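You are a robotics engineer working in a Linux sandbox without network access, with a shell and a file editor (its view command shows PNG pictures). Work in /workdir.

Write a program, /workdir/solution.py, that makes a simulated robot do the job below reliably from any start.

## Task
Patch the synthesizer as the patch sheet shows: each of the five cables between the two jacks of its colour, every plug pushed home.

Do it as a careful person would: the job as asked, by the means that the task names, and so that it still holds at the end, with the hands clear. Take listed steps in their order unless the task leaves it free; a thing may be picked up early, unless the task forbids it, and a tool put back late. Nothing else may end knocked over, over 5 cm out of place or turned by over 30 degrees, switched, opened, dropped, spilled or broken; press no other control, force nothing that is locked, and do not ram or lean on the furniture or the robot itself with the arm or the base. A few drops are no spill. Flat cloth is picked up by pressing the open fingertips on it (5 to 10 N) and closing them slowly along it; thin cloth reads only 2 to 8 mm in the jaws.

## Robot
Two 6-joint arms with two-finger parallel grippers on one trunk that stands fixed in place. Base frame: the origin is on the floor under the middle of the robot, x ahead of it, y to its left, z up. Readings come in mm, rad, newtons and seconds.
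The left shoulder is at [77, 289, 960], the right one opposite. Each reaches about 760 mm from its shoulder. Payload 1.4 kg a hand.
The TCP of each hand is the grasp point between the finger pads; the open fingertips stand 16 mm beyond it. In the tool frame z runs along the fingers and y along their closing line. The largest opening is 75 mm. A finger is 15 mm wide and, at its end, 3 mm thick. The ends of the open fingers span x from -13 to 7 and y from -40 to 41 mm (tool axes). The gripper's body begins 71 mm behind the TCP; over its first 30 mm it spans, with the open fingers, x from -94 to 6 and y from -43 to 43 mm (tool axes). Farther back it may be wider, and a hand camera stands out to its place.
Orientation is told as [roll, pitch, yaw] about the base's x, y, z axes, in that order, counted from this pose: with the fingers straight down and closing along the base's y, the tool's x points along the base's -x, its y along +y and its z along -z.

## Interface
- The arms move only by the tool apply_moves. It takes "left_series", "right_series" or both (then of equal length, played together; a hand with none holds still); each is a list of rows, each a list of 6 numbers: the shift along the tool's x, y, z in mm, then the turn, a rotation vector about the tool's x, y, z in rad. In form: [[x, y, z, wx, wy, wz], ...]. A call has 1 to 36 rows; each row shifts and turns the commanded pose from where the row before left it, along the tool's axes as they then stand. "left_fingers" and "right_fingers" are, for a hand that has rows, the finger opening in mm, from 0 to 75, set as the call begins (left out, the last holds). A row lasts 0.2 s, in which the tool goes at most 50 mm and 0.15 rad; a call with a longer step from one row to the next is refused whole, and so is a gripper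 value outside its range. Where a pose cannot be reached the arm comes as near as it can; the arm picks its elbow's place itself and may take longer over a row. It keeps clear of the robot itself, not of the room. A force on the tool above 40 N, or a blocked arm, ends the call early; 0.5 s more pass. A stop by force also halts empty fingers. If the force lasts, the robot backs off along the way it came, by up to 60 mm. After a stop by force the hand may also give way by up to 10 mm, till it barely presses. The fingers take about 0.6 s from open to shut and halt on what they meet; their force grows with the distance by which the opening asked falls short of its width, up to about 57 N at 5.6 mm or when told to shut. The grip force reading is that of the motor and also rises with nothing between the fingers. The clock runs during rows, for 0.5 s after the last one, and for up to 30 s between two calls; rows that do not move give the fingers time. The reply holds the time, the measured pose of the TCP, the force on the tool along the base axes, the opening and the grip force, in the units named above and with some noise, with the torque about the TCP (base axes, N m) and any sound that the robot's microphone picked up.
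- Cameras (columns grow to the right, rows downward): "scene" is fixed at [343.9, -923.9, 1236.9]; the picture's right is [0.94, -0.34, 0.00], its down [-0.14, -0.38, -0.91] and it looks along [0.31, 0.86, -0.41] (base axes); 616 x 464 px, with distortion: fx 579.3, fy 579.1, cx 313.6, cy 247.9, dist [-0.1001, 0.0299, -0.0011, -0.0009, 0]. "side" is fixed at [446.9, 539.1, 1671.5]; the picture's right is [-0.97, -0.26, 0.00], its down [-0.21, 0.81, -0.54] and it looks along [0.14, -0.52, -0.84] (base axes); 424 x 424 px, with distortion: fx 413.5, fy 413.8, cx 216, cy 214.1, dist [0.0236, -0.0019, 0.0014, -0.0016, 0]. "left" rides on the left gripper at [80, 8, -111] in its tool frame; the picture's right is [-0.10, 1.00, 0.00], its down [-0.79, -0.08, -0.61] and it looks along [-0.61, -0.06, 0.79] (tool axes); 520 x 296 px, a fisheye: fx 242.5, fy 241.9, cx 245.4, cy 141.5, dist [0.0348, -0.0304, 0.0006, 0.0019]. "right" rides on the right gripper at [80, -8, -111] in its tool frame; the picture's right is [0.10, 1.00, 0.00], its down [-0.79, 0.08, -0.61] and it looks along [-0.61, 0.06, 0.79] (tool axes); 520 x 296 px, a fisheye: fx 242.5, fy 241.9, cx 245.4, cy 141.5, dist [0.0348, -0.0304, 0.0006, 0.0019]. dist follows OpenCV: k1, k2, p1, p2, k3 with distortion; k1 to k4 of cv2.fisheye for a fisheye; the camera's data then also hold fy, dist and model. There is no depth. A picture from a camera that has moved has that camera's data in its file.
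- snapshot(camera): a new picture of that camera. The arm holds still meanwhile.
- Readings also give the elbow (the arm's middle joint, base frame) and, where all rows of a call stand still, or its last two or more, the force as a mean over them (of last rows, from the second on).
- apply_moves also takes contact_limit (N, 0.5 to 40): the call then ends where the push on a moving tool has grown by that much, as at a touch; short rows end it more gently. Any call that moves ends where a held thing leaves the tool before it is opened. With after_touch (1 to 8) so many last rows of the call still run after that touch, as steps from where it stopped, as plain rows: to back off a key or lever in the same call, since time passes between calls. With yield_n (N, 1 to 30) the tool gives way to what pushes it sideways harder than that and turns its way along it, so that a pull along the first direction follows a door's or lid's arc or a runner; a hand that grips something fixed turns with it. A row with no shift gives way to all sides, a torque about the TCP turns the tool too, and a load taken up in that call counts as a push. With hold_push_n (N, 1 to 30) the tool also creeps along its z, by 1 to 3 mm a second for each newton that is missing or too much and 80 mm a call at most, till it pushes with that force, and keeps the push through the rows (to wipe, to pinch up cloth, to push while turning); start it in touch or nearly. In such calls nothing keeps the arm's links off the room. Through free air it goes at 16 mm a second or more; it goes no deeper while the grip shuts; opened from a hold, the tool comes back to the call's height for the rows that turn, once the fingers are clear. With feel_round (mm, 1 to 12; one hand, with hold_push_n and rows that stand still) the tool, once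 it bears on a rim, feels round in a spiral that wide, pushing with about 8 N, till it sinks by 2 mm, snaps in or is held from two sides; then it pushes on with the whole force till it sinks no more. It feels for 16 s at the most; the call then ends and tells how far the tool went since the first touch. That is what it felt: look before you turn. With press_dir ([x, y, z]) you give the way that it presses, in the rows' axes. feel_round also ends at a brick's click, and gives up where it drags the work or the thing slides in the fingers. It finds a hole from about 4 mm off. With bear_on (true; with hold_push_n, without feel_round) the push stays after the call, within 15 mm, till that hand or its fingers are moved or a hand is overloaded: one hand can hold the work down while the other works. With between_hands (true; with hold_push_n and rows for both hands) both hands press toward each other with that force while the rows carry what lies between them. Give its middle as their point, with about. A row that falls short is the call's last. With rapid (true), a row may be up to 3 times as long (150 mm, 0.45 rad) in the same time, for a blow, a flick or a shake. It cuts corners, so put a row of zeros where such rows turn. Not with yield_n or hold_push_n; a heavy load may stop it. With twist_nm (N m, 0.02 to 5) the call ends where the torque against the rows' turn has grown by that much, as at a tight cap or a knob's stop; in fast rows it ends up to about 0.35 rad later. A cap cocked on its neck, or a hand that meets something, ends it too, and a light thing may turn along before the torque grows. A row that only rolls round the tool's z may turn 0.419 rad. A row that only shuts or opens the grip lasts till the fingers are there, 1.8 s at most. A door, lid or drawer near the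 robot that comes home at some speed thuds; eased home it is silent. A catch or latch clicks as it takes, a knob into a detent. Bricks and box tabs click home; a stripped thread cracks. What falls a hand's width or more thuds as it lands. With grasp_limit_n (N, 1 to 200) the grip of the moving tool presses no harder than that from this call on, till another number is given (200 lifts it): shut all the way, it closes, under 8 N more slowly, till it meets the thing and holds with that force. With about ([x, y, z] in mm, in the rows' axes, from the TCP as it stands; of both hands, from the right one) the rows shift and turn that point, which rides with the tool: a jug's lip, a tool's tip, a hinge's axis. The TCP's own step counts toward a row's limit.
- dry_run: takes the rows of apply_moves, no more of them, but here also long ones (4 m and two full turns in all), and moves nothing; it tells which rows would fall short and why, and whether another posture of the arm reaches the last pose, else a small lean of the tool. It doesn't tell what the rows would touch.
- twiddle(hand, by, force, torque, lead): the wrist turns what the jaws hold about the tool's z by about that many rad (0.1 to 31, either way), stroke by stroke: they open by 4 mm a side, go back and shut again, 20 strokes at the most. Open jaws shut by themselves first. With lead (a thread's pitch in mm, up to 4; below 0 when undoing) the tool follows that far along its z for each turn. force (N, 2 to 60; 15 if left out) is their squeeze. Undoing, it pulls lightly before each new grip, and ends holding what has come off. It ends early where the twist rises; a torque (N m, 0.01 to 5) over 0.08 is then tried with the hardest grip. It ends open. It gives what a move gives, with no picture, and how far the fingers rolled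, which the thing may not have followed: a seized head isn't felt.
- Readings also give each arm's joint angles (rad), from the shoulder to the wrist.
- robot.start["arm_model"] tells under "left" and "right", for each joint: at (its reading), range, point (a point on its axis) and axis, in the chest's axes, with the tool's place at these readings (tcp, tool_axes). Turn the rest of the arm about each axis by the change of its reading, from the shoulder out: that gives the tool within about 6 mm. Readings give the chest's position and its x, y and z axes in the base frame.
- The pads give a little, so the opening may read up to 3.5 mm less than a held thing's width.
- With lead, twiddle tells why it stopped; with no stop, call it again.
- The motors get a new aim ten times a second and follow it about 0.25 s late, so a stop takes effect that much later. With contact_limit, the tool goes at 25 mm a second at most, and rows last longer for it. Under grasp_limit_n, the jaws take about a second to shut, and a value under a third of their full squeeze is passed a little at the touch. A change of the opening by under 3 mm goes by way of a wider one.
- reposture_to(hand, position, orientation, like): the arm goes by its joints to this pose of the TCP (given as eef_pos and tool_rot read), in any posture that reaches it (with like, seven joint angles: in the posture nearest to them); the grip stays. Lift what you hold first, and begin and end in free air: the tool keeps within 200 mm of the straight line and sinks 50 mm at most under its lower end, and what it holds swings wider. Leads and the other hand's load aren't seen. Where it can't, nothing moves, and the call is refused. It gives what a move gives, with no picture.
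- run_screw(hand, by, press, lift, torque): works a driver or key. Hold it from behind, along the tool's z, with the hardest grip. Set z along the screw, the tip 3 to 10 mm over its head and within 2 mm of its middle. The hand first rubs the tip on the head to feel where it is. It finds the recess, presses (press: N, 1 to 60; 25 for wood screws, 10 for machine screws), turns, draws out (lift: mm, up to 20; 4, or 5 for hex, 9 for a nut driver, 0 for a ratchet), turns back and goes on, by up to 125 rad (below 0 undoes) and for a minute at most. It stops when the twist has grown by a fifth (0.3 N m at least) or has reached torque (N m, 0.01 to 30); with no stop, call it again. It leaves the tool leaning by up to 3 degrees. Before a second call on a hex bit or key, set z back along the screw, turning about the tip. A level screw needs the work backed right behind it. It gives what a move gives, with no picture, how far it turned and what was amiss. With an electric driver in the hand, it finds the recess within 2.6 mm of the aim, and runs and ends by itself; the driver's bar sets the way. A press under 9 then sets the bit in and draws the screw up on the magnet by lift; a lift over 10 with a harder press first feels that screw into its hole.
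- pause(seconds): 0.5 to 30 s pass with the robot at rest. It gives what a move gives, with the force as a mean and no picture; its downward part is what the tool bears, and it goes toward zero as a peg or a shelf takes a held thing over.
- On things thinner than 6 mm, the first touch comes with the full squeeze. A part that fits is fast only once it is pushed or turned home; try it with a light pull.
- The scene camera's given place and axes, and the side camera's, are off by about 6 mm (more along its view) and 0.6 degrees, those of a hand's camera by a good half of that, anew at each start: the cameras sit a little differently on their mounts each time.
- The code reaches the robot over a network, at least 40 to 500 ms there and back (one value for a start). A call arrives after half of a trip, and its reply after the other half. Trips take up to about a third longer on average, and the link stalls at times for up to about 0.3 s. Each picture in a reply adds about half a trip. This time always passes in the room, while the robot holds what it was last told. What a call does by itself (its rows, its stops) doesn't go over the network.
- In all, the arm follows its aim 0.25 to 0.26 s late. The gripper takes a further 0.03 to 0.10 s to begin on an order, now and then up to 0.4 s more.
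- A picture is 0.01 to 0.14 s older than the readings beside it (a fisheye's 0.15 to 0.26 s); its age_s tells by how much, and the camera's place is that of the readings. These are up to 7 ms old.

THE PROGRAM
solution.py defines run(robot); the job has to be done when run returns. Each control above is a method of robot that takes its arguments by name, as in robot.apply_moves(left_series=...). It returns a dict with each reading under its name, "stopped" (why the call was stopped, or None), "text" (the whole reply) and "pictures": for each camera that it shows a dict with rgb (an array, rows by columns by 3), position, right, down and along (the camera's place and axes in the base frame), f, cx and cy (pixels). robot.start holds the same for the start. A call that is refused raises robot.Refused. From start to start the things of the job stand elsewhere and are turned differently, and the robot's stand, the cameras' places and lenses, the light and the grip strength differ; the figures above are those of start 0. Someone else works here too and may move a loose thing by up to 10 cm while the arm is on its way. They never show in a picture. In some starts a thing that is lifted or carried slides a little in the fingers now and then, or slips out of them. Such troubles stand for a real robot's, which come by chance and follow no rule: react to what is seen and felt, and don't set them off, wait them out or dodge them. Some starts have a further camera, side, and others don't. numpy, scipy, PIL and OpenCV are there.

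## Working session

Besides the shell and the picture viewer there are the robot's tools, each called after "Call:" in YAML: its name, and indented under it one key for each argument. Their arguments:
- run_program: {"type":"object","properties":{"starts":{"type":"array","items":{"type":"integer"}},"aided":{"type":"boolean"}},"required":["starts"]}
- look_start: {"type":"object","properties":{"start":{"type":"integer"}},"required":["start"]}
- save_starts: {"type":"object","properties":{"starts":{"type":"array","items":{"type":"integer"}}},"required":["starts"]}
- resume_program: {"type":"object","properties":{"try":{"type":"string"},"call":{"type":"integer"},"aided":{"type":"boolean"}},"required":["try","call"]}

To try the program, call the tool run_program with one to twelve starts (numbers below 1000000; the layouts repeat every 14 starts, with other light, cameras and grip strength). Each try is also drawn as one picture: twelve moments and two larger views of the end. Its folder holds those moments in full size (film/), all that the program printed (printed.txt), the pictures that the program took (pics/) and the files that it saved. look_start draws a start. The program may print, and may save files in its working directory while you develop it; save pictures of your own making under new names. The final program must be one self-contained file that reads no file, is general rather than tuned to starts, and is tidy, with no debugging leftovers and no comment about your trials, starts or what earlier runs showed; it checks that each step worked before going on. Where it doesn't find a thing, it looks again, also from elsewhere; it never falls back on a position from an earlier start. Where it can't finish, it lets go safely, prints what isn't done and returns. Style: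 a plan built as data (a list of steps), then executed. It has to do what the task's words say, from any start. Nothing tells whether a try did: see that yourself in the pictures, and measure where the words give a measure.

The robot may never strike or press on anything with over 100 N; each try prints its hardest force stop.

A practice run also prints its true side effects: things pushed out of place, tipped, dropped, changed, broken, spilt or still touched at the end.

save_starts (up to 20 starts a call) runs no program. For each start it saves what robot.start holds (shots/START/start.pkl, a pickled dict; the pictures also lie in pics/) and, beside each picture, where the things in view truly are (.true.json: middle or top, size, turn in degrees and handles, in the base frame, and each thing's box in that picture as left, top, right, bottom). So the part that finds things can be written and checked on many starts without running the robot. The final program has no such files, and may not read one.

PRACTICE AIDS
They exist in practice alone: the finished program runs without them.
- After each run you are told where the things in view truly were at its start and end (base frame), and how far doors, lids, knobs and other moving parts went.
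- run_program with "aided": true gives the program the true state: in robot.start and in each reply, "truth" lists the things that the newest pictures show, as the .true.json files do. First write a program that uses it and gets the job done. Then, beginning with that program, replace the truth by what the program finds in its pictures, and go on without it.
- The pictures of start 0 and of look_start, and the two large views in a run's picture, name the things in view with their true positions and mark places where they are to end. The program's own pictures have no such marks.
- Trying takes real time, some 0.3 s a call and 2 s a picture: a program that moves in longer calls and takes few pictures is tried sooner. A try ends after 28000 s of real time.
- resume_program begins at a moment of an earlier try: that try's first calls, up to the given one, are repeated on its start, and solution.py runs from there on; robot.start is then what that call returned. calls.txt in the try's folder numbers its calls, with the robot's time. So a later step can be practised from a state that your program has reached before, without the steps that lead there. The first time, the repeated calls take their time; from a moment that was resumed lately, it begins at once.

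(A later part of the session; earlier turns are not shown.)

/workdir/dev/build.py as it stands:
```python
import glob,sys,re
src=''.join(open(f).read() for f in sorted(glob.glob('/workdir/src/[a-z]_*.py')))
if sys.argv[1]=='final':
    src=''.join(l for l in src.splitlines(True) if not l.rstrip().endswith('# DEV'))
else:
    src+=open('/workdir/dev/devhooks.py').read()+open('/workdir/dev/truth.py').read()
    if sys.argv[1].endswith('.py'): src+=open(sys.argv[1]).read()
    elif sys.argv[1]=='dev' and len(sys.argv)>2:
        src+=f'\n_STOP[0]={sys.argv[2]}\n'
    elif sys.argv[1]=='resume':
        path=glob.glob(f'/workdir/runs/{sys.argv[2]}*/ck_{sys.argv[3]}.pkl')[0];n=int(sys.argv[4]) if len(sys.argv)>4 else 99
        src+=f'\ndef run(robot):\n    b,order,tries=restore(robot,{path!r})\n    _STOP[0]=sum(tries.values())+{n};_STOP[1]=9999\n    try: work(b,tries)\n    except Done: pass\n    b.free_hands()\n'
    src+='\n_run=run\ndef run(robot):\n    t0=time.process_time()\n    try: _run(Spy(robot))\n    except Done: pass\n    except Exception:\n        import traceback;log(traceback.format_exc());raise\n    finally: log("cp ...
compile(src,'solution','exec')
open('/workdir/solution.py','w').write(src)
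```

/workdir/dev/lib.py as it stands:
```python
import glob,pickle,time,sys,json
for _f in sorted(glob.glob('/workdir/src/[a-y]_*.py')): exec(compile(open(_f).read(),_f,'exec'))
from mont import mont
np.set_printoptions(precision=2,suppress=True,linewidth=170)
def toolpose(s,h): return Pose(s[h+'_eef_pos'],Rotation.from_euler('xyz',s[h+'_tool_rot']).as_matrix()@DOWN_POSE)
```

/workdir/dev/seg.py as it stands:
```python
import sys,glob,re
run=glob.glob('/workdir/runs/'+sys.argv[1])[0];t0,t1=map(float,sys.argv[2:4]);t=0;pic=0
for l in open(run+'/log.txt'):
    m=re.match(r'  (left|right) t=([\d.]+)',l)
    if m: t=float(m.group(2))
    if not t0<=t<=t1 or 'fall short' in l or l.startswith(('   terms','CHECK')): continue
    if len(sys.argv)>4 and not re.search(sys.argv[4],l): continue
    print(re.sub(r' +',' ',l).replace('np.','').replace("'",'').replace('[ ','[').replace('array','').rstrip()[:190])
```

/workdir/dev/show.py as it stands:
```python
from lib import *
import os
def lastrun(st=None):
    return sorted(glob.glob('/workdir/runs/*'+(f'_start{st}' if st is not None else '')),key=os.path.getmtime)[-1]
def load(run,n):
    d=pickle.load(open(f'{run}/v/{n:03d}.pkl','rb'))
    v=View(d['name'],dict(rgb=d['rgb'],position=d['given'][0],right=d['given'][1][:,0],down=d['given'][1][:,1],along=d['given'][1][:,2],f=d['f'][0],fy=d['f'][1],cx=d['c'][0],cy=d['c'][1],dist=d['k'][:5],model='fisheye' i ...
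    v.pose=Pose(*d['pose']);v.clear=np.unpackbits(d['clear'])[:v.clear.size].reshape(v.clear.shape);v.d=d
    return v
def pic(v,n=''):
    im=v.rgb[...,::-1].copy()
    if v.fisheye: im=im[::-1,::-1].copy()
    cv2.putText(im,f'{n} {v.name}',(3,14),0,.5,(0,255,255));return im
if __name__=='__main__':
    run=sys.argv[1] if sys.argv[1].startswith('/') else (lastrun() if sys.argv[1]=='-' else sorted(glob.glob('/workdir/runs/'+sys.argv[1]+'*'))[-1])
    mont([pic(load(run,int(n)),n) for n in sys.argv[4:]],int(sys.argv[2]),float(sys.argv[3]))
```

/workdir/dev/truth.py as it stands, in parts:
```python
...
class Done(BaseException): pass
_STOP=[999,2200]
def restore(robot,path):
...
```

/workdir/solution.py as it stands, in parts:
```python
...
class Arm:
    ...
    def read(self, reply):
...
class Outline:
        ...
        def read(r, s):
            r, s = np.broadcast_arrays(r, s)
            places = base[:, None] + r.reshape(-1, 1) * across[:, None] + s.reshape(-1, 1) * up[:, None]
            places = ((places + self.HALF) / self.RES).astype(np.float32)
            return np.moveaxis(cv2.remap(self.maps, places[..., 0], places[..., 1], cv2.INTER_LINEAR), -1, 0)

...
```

```bash
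cd /workdir; python dev/seg.py 027_start2028 1625 1649 | cut -c1-230 | head -40; echo; python dev/seg.py 027_start2028 540 1470 'LYING|grasp|refit|set down|TROUBLE|=====|relay|stage|haul|mouth|hold \[|no view|PIN|enter' | cut -c1-230 | head -130
```

```text
 left t=1625.9 rows=4 at=[336. -51.5 832.9] err=[3. 0.8 7.9] F=[0.8 -0.1 3.7] w=10.6 {} g=48.4
push 5 tip [-2.7 -1.1 -8.5] [0.8 -0.1 3.7] 0
 left t=1627.2 rows=3 at=[336.8 -52.1 833.8] err=[-0.5 -1.4 1.1] F=[-0.2 3. -1.9] w=10.6 {} g=47.9
 left t=1628.5 rows=3 at=[336.5 -52.7 834.6] err=[-0.3 -0.7 0.9] F=[2.1 3.9 -3.3] w=10.6 {} g=48.1
 left t=1630.6 rows=5 at=[337.3 -53.1 835.2] err=[0.5 -1.1 1.5] F=[-0.3 2.6 0.6] w=15.6 {grasp_limit_n: 200, left_fingers: 16.0} g=0.1
 left t=1632.1 rows=4 at=[335.7 -52.2 826.1] err=[-2.2 -2.5 -0. ] F=[1. 0.9 -0.3] w=15.6 {} g=0.0
 left t=1633.6 rows=3 at=[336.6 -50.9 825.3] err=[-3.1 -3.1 -0.9] F=[1.1 -2.4 0.1] w=15.6 {} g=0.1
 left t=1635.3 rows=5 at=[336.5 -51. 825.3] err=[-3.2 -3.2 -0.9] F=[0.7 -0.1 -0.8] w=10.7 {grasp_limit_n: 200, left_fingers: 0.0} g=53.9
regrip [-1.7 -1.5 -1. ]
 left t=1636.8 rows=4 at=[334.4 -52.2 823.5] err=[2.5 0.3 7.8] F=[0.6 -1.5 4.4] w=10.7 {} g=54.0
push 5 tip [-5.5 -3.7 -10.3] [0.6 -1.5 4.4] 0
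 left t=1638.5 rows=4 at=[333.8 -52. 821.4] err=[4.5 1.4 12.1] F=[0.7 0. 5. ] w=10.7 {} g=54.3
push 8 tip [-6.2 -3.7 -12.4] [0.7 0. 5. ] 0
 left t=1640.2 rows=4 at=[333.6 -52.5 819.8] err=[6.9 2. 17.3] F=[0.4 1.1 9. ] w=10.7 {} g=54.1
push 11 tip [-6.5 -4. -14. ] [0.4 1.1 9. ] 0
 TEXT [heard: snap]
 left t=1641.9 rows=4 at=[333.4 -52.5 815.5] err=[9.4 3. 19.2] F=[0.7 2.9 8.9] w=10.7 {} g=54.2
push 14 tip [-6.7 -4.1 -18.4] [0.7 2.9 8.9] 1
 left t=1643.6 rows=4 at=[334.6 -52.9 818.6] err=[-1.5 -1.8 -1.5] F=[2.6 3.4 -1.3] w=10.7 {} g=53.8
 left t=1645.5 rows=5 at=[333.9 -53.7 818.8] err=[-2.2 -2.5 -1.3] F=[0. 0.4 -1.3] w=19.7 {grasp_limit_n: 200, left_fingers: 20.0} g=0.1
 left t=1646.9 rows=3 at=[317.2 -66.1 829.8] err=[-0.1 -3.1 1.9] F=[-0.4 2.2 0.5] w=19.7 {} g=0.1
 left t=1648.2 rows=2 at=[305.9 -74. 837.6] err=[0.5 -1.2 1.4] F=[-0.6 -0.7 0. ] w=19.7 {} g=0.2
========= a purple plug into IN jack 6
LYING purple [] TRUE []
LYING purple [] TRUE []
LYING purple [] TRUE []
LYING purple [] TRUE []
LYING purple [] TRUE []
LYING purple [] TRUE []
LYING purple [] TRUE []
LYING purple [] TRUE []
LYING purple [] TRUE []
LYING purple [] TRUE []
TROUBLE no loose purple plug is in sight
========= a purple plug into IN jack 6
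LYING purple [] TRUE []
LYING purple [] TRUE []
LYING purple [] TRUE []
LYING purple [] TRUE []
LYING purple [] TRUE []

 right t=542.0 rows=5 at=[443.6 -152.9 826.7] err=[-0.8 0.7 0.3] F=[-1.8 -0.1 2. ] w=10.4 {grasp_limit_n: 200, right_fingers: 0.0} g=54.0
 right t=551.5 rows=5 at=[441.5 -154.2 819.1] err=[-1.7 -1.3 -1.2] F=[0.4 0.8 -2.2] w=20.4 {grasp_limit_n: 200, right_fingers: 20.0} g=0.0
========= a purple plug into IN jack 6
LYING purple [[164.7 -76.2 -45.5] head 91 rise -0 ev 2.1, [208.5 -76.6 -45.5] head 90 rise -0 ev 1.9] TRUE []
grasp right lean 65 roll -10 skew 12 bite 4.5 direct True cost 6.8 room 2.9 open 30.0 deeper 0.0 clutter 0/241
grasp right lean 70 roll -35 skew 0 bite 1.0 direct False cost 11.2 room 6.5 open 28.0 deeper 0.0 clutter 1/243
relay right at [32.3 -4.9 190.9] back [-0. -1. 0.1] to 60 helper lean 135 turn -90 q [5. 21. 108. -8. 52. 62.] [5. 29. 94. 9. 60. 52.] [-33. 35. 72. 23. -23. -6.] cost 5.3 of 21
grasp left lean -40 roll 0 skew 0 bite 6.0 direct False cost 15.0 room 11.0 open 28.0 deeper 0.0 clutter 0/241
grasp right lean 70 roll -20 skew 0 bite 3.1 direct False cost 14.8 room 15.7 open 28.0 deeper 0.0 clutter 0/241
haul right at [-47.7 -312.7 -27.2] heading -45 rise 60 roll 0 lean 70 room 58 other [1.7 -263.3] cost 10.7
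grasp left lean -40 roll 0 skew 0 bite 6.0 direct False cost 15.0 room 11.0 open 28.0 deeper 0.0 clutter 0/243
grasp right lean 70 roll -35 skew 0 bite 1.0 direct False cost 16.6 room 6.5 open 28.0 deeper 0.0 clutter 1/243
haul right at [-47.7 -312.7 -27.2] heading -45 rise 60 roll 0 lean 70 room 58 other [1.7 -263.3] cost 10.7
refit by [1. -1.2 0.9] turn -1 evidence 0.97 [1. 1. 0. 1.]
set down off by [-4.5 -1.2 0.8 -0.6 0.5 0.1]
 right t=618.9 rows=7 at=[627.2 -28.7 765. ] err=[3.8 1.5 9.7] F=[0.4 1. 3.9] w=11.2 {grasp_limit_n: 10, right_fingers: 0.0} g=9.1
 right t=620.8 rows=6 at=[609.8 -29.3 798.1] err=[-1.8 -0.6 -3.1] F=[3.5 2. -2.1] w=10.6 {grasp_limit_n: 200} g=49.9
set down off by [1. 0. 2.5 -0. -0.2 0.1]
 right t=649.7 rows=5 at=[650.3 -350. 786.4] err=[-0. -1.4 2.9] F=[-2.6 0.3 0.7] w=19.6 {grasp_limit_n: 200, right_fingers: 20.0} g=0.1
========= a purple plug into IN jack 6
LYING purple [[-47.2 -310.1 -44. ] head -26 rise -7 ev 2.4] TRUE []
grasp right lean 130 roll 0 skew 0 bite 6.0 direct False cost 8.9 room 40.1 open 28.0 deeper 0.6 clutter 0/104
relay right at [-43.6 -48.4 193.9] back [-0.2 -1. -0.1] to 60 helper lean 150 turn -90 q [22. -6. 128. 2. -30. 86.] [-7. 26. 91. 42. 55. 49.] [-37. 46. 60. 18. -37. -26.] cost 5.1 of 18
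refit by [1. 0.5 -1. ] turn 0 evidence 0.24 [1. 0.8 0. 0.7]
set down off by [-6.8 -0.4 -1.3 0.2 1.1 0. ]
 right t=685.5 rows=7 at=[651.5 -349.1 761.1] err=[2.8 -3. 6.7] F=[1.4 -1.8 7. ] w=11.0 {grasp_limit_n: 10, right_fingers: 0.0} g=11.0
 right t=687.2 rows=5 at=[633.3 -352.6 795.4] err=[-2. 0.8 -1. ] F=[3.2 -0.1 -0.9] w=10.6 {grasp_limit_n: 200} g=54.5
 left t=709.2 rows=5 at=[467.4 -160.5 993.5] err=[-0.8 -0.6 1.9] F=[-2.5 1.5 -0.4] w=2.2 {grasp_limit_n: 200, left_fingers: 0.0} g=54.4
PIN -3.5 2.2
 right t=711.0 rows=5 at=[478. -188.5 997.6] err=[-1.5 -0.4 1.4] F=[0.5 -0.1 -0.4] w=19.4 {grasp_limit_n: 200, right_fingers: 20.0} g=0.0
 right t=718.1 rows=5 at=[482.7 -198.7 998.2] err=[-1.8 -0.7 1.4] F=[-1.5 -0.4 0.8] w=10.6 {grasp_limit_n: 200, right_fingers: 0.0} g=53.9
 left t=720.0 rows=5 at=[467.4 -160.6 991.6] err=[-0.8 -0.7 0. ] F=[1. -0.8 0.9] w=20.2 {grasp_limit_n: 200, left_fingers: 20.0} g=0.0
mouth turn 0.0 1.3226909654363173
hold [25.5 -0.8 26.9] was [28. 0. 25.8] lean 61.9 side 0.6 [True_] from [-85.7 163.3 152.7]
hold [25.4 -1. 27.1] was [25.5 -0.8 26.9] lean 61.4 side 1.1 [True_, True_] from [170.9 112.3 162.6]
hold [25.2 -1. 26.8] was [25.4 -1. 27.1] lean 62.3 side 0.1 [True_, True_] from [170.8 112.4 162.2]
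enter tip [-0.1 0.1 -9. ] [-4.6 -2.9 6.1]
 right t=774.9 rows=5 at=[509.2 -220.9 819.3] err=[0.4 -1. 0.6] F=[-0.1 0.9 -0.4] w=19.4 {grasp_limit_n: 200, right_fingers: 20.0} g=0.0
========= a purple plug into OUT jack 3
LYING purple [] TRUE []
LYING purple [] TRUE []
LYING purple [] TRUE []
LYING purple [[54.4 -89.6 17.9] head -164 rise 39 ev 1.3] TRUE []
grasp right lean 50 roll 15 skew 12 bite 6.0 direct True cost 5.5 room 10.8 open 30.0 deeper 2.0 clutter 0/48
refit by [0.9 -0.2 -0.1] turn 2 evidence 0.80 [1. 1. 0. 0.9]
set down off by [-0.7 -0.4 2. -0.2 -0.2 -0.3]
 right t=875.2 rows=7 at=[565.5 -124.1 829.1] err=[-1.8 -1. 0.3] F=[-2.8 0.1 1.4] w=0.1 {grasp_limit_n: 10, right_fingers: 0.0} g=0.0
 right t=877.1 rows=5 at=[570.2 -123.1 830.7] err=[2.9 0. 2.2] F=[0.7 0.6 0.9] w=30.1 {grasp_limit_n: 200, right_fingers: 30.0} g=0.1
TROUBLE the plugs body is not in the jaws (they read 0.1 mm)
========= a purple plug into OUT jack 3
LYING purple [] TRUE []
LYING purple [] TRUE []
LYING purple [[62.6 -97. 12.9] head -162 rise 27 ev 2.7] TRUE []
grasp right lean 60 roll 15 skew 12 bite 6.0 direct True cost 14.7 room 2.1 open 30.0 deeper -2.0 clutter 3/74
refit by [0.3 0.9 0.2] turn -2 evidence 0.88 [1. 1. 0.1 1. ]
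set down off by [-0.6 -0.8 1.9 -0.6 0.3 0. ]
 right t=985.3 rows=7 at=[572.5 -123.9 827.1] err=[-4.1 -1.3 0.1] F=[-3.2 -0.7 0.7] w=0.0 {grasp_limit_n: 10, right_fingers: 0.0} g=41.7
 right t=987.2 rows=5 at=[575.6 -122.9 826.7] err=[-1. -0.3 -0. ] F=[1.3 -0.4 1.4] w=30.0 {grasp_limit_n: 200, right_fingers: 30.0} g=0.1
TROUBLE the plugs body is not in the jaws (they read 0.0 mm)
========= a purple plug into OUT jack 3
LYING purple [[60.6 -101.3 10.1] head -156 rise 20 ev 1.1] TRUE []
grasp right lean 50 roll 0 skew 24 bite 6.0 direct True cost 25.1 room 0.3 open 32.0 deeper -2.0 clutter 58/617
refit by [-0.4 3.9 0.3] turn -14 evidence 0.92 [0.8 1. 0. 1. ]
set down off by [-0.5 -1.2 2.8 0.1 0.2 0.2]
 right t=1036.9 rows=7 at=[577.3 -128.6 824. ] err=[-1.8 -0.4 0.9] F=[-3. -0.9 0.7] w=0.0 {grasp_limit_n: 10, right_fingers: 0.0} g=0.1
 right t=1038.8 rows=5 at=[576. -127.1 824.4] err=[-3.2 1.1 1.3] F=[0.2 -0.4 1.5] w=31.9 {grasp_limit_n: 200, right_fingers: 32.0} g=0.0
TROUBLE the plugs body is not in the jaws (they read 0.0 mm)
========= a purple plug into OUT jack 3
LYING purple [] TRUE []
LYING purple [] TRUE []
LYING purple [[63.2 -102.5 9.2] head -154 rise 13 ev 3.4] TRUE []
 right t=1139.3 rows=5 at=[511.7 -219.3 821.9] err=[-1.8 0. 0.9] F=[-2.7 -0.2 2.4] w=10.6 {grasp_limit_n: 200, right_fingers: 0.0} g=54.3
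haul right at [-47.7 -312.7 -27.2] heading -45 rise 60 roll 0 lean 60 room 64 other [1.7 -263.3] cost 10.7
set down off by [-0.1 -0.7 -0.5 -0.1 0. -0.1]
 right t=1169.9 rows=5 at=[649.8 -349.6 784.2] err=[-1.5 -0.3 2.1] F=[0.7 0.1 0.1] w=20.5 {grasp_limit_n: 200, right_fingers: 20.0} g=0.0
========= a purple plug into IN jack 6
LYING purple [[-36.7 -316. -45.4] head -110 rise 0 ev 2.0, [-10.9 -204.5 -45.4] head -82 rise 0 ev 1.4] TRUE []
grasp right lean 110 roll 20 skew 0 bite 3.2 direct False cost 11.0 room 30.2 open 28.0 deeper 0.0 clutter 0/76
grasp right lean 75 roll 15 skew -36 bite 3.9 direct True cost 6.7 room 13.6 open 34.0 deeper 0.0 clutter 0/50
relay right at [-130.1 -48.2 114.8] back [0.1 -1. 0. ] to 60 helper lean 135 turn -90 q [-14. 4. 159. -52. 37. 69.] [-17. 41. 93. 62. 70. -9.] [-52. 50. 60. 22. -7. -22.] cost 4.8 of 21
stage right at [-63. -264. -45.5] heading -30 rise 0 roll 0 lean 110 room 42 cost 10.2
refit by [-1.5 1.3 -0.5] turn -1 evidence 0.73 [1. 0.9 0. 0.9]
set down off by [-4.1 -2.6 -2.1 -0.1 0.7 -0.1]
 right t=1207.4 rows=7 at=[601.6 -254.1 760.5] err=[0.3 -0.1 3.1] F=[-2.4 0.1 0.5] w=12.4 {grasp_limit_n: 10, right_fingers: 0.0} g=7.8
 right t=1209.3 rows=6 at=[593.4 -264.4 799.2] err=[-3.1 -1.4 -2.8] F=[3.5 -0.8 -0.2] w=10.7 {grasp_limit_n: 200} g=53.7
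mouth turn 0.0 1.4313386241758193
TROUBLE the right arm finds no free way
haul right at [-47.7 -312.7 -27.2] heading -45 rise 60 roll 0 lean 75 room 54 other [1.7 -263.3] cost 10.7
set down off by [1.5 0.5 1.8 -0.3 -0.2 0. ]
 right t=1241.7 rows=5 at=[649.6 -349.4 784.7] err=[-1.4 -0.5 2.1] F=[-2. -0.1 0.8] w=19.4 {grasp_limit_n: 200, right_fingers: 20.0} g=0.1
========= a purple plug into IN jack 6
LYING purple [[-62.8 -308.9 -45.5] head -34 rise 0 ev 1.7, [-35.4 -230.8 -45.5] head 53 rise 0 ev 1.7] TRUE []
grasp right lean 120 roll 0 skew 0 bite 6.0 direct False cost 8.7 room 41.7 open 28.0 deeper 0.0 clutter 0/104
grasp right lean 120 roll -10 skew 0 bite 4.5 direct False cost 10.1 room 14.8 open 28.0 deeper 0.0 clutter 0/6
relay right at [-133.6 -43.8 115.9] back [0.1 -1. 0. ] to 60 helper lean 135 turn -90 q [-10. 2. 163. -58. 29. 71.] [-16. 47. 84. 77. 69. -20.] [-54. 50. 60. 24. -2. -26.] cost 5.0 of 20
relay right at [-41.7 -48.8 192.3] back [-0.3 -1. 0. ] to 60 helper lean 150 turn -90 q [19. -8. 127. 4. -23. 85.] [-6. 21. 96. 35. 51. 54.] [-36. 47. 61. 14. -42. -24.] cost 4.0 of 20
refit by [0.9 -1.2 -0.5] turn -1 evidence 0.74 [1. 0.9 0. 0.9]
set down off by [-3.2 -0.9 -3.1 -0.4 0.7 -0.2]
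 right t=1283.2 rows=7 at=[601.8 -283.1 760.4] err=[-1. -0.5 2.2] F=[0.5 -0.1 2. ] w=10.9 {grasp_limit_n: 10, right_fingers: 0.0} g=20.8
 right t=1284.9 rows=5 at=[598.6 -304. 795.8] err=[-2. -1.9 -2.4] F=[2.9 -1.4 -0.3] w=10.6 {grasp_limit_n: 200} g=47.5
 left t=1305.7 rows=5 at=[465.4 -160.8 988.5] err=[-2.9 -1.8 1.3] F=[0.4 -0.3 0.8] w=2.2 {grasp_limit_n: 200, left_fingers: 0.0} g=54.3
PIN -3.5 2.2
 right t=1307.6 rows=5 at=[475.2 -190.2 998.4] err=[-2.1 -1.8 0.5] F=[0.8 -1. -0.1] w=19.6 {grasp_limit_n: 200, right_fingers: 20.0} g=0.1
 right t=1317.0 rows=5 at=[480.3 -199.8 995.6] err=[-2.3 -1.7 2.1] F=[-2. 1.2 0. ] w=10.6 {grasp_limit_n: 200, right_fingers: 0.0} g=53.8
 left t=1318.9 rows=5 at=[467.3 -160.8 988.2] err=[-1. -1.8 0.9] F=[-0.7 0.7 -0.2] w=20.2 {grasp_limit_n: 200, left_fingers: 20.0} g=0.2
mouth turn 0.0 1.3231832231127114
hold [19.5 -0.1 29. ] was [28. 0. 25.8] lean 56.4 side -0.0 [True_] from [-86.4 161.1 149.8]
hold [22.2 -1. 28.6] was [19.5 -0.1 29. ] lean 61.2 side -0.3 [True_, True_] from [128.9 113.2 161.9]
mouth turn 0.0 1.3356534984071673
hold [26.1 -1.4 22.8] was [22.2 -1. 28.6] lean 73.2 side 0.4 [True_] from [-67.4 178.7 150.2]
hold [25.4 -0.7 21.5] was [26.1 -1.4 22.8] lean 75.0 side 0.4 [True_, True_] from [161.7 107.5 161.4]
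mouth turn -29.999999999999996 1.4498770459710097
hold [20. -1.7 20.7] was [25.4 -0.7 21.5] lean 80.0 side 0.1 [True_] from [177.5 124.4 161.9]
hold [12.9 -2.7 22.6] was [20. -1.7 20.7] lean 73.3 side 0.2 [True_, True_] from [145. 127.3 122.3]
TROUBLE the plug sits too badly in the hand
haul right at [-47.7 -312.7 -27.2] heading -45 rise 60 roll 0 lean 73 room 55 other [1.7 -263.3] cost 10.7
set down off by [-0.8 -0.4 0.4 -0.3 -0.3 -0.1]
 right t=1457.2 rows=5 at=[648. -350.6 783.7] err=[-3.2 -2.6 0.8] F=[-2.3 -0.2 0.5] w=20.5 {grasp_limit_n: 200, right_fingers: 20.0} g=0.0
========= a yellow plug into OUT jack 1
```

```bash
cd /workdir; python dev/show.py 027_start2028 3 1.25 61 62 63 64 65 72 73 74 78; python dev/seg.py 027_start2028 862 880 | cut -c1-200
```

```text
 right t=864.4 rows=24 at=[564.6 -125.4 871.7] err=[-1.4 -2.6 2.6] F=[-3.6 -1.4 0. ] w=30.0 {right_fingers: 30.0} g=0.0
[pic 65 right]
refit by [0.9 -0.2 -0.1] turn 2 evidence 0.80 [1. 1. 0. 0.9]
 right t=866.6 rows=6 at=[564.7 -124.9 838.2] err=[-0.5 -1. 1.8] F=[-0.7 0.6 1.4] w=30.0 {} g=0.1
 right t=868.3 rows=5 at=[566.3 -124.2 830.7] err=[-1. -1.1 2. ] F=[-2.1 0.1 1.4] w=30.0 {} g=0.1
set down off by [-0.7 -0.4 2. -0.2 -0.2 -0.3]
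 right t=875.2 rows=7 at=[565.5 -124.1 829.1] err=[-1.8 -1. 0.3] F=[-2.8 0.1 1.4] w=0.1 {grasp_limit_n: 10, right_fingers: 0.0} g=0.0
 right t=877.1 rows=5 at=[570.2 -123.1 830.7] err=[2.9 0. 2.2] F=[0.7 0.6 0.9] w=30.1 {grasp_limit_n: 200, right_fingers: 30.0} g=0.1
 right t=878.8 rows=5 at=[560.3 -125.6 866. ] err=[1.8 -1.2 -1.8] F=[1.6 0.6 -1.6] w=30.1 {} g=0.2
TROUBLE the plugs body is not in the jaws (they read 0.1 mm)
brushing route 20
```

View /workdir/dev/m.png

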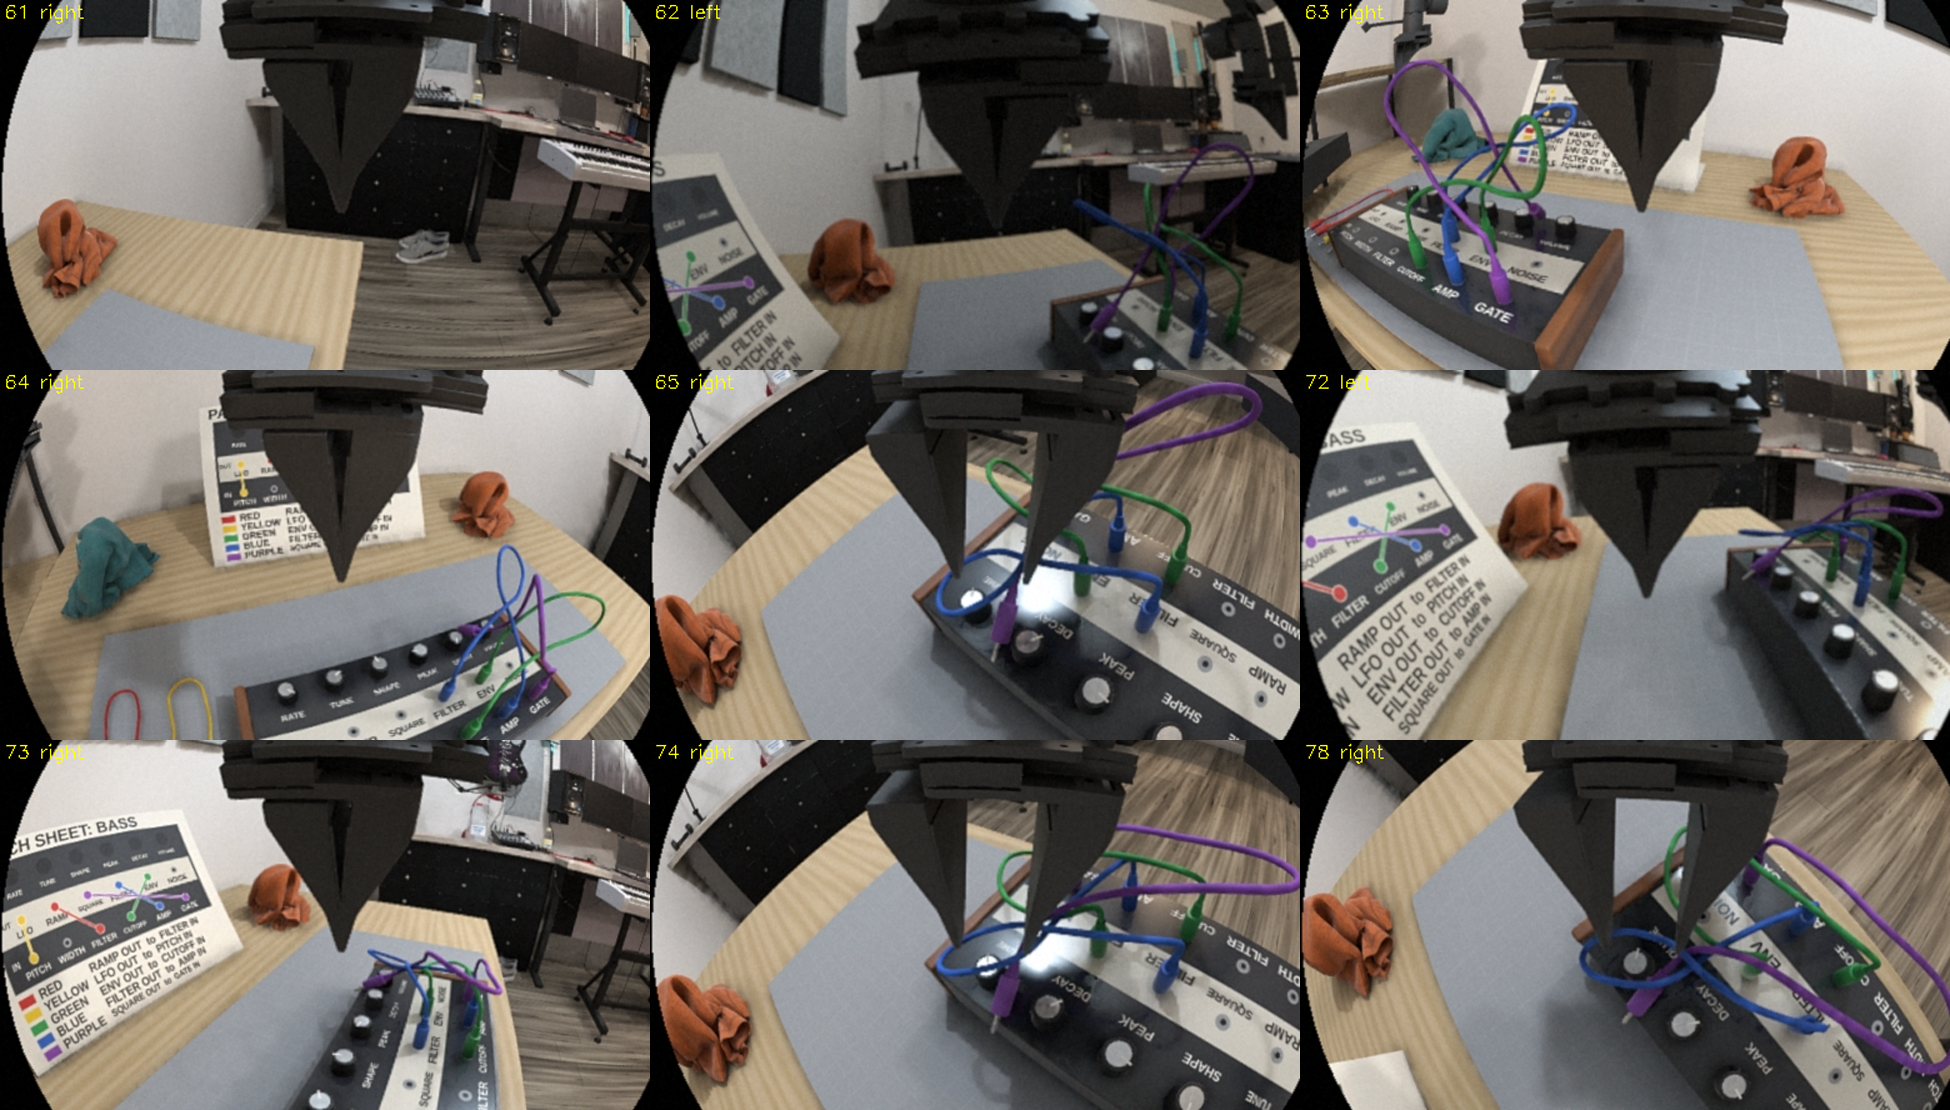

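```bash
cd /workdir; sed -i 's/_STOP=\[999,2200\]/_STOP=[999,1900]/' dev/truth.py; python dev/build.py dev; python -c "import ast;ast.parse(open('solution.py').read())"; rm -rf dev/src_v10; cp -r src dev/src_v10; grep -n "_STOP" solution.py
```

```text
3103:    if index>=_STOP[0] or _TRUTH.get('t',0)>_STOP[1]: log('CUT');raise Done()
3105:_STOP=[999,1900]
```

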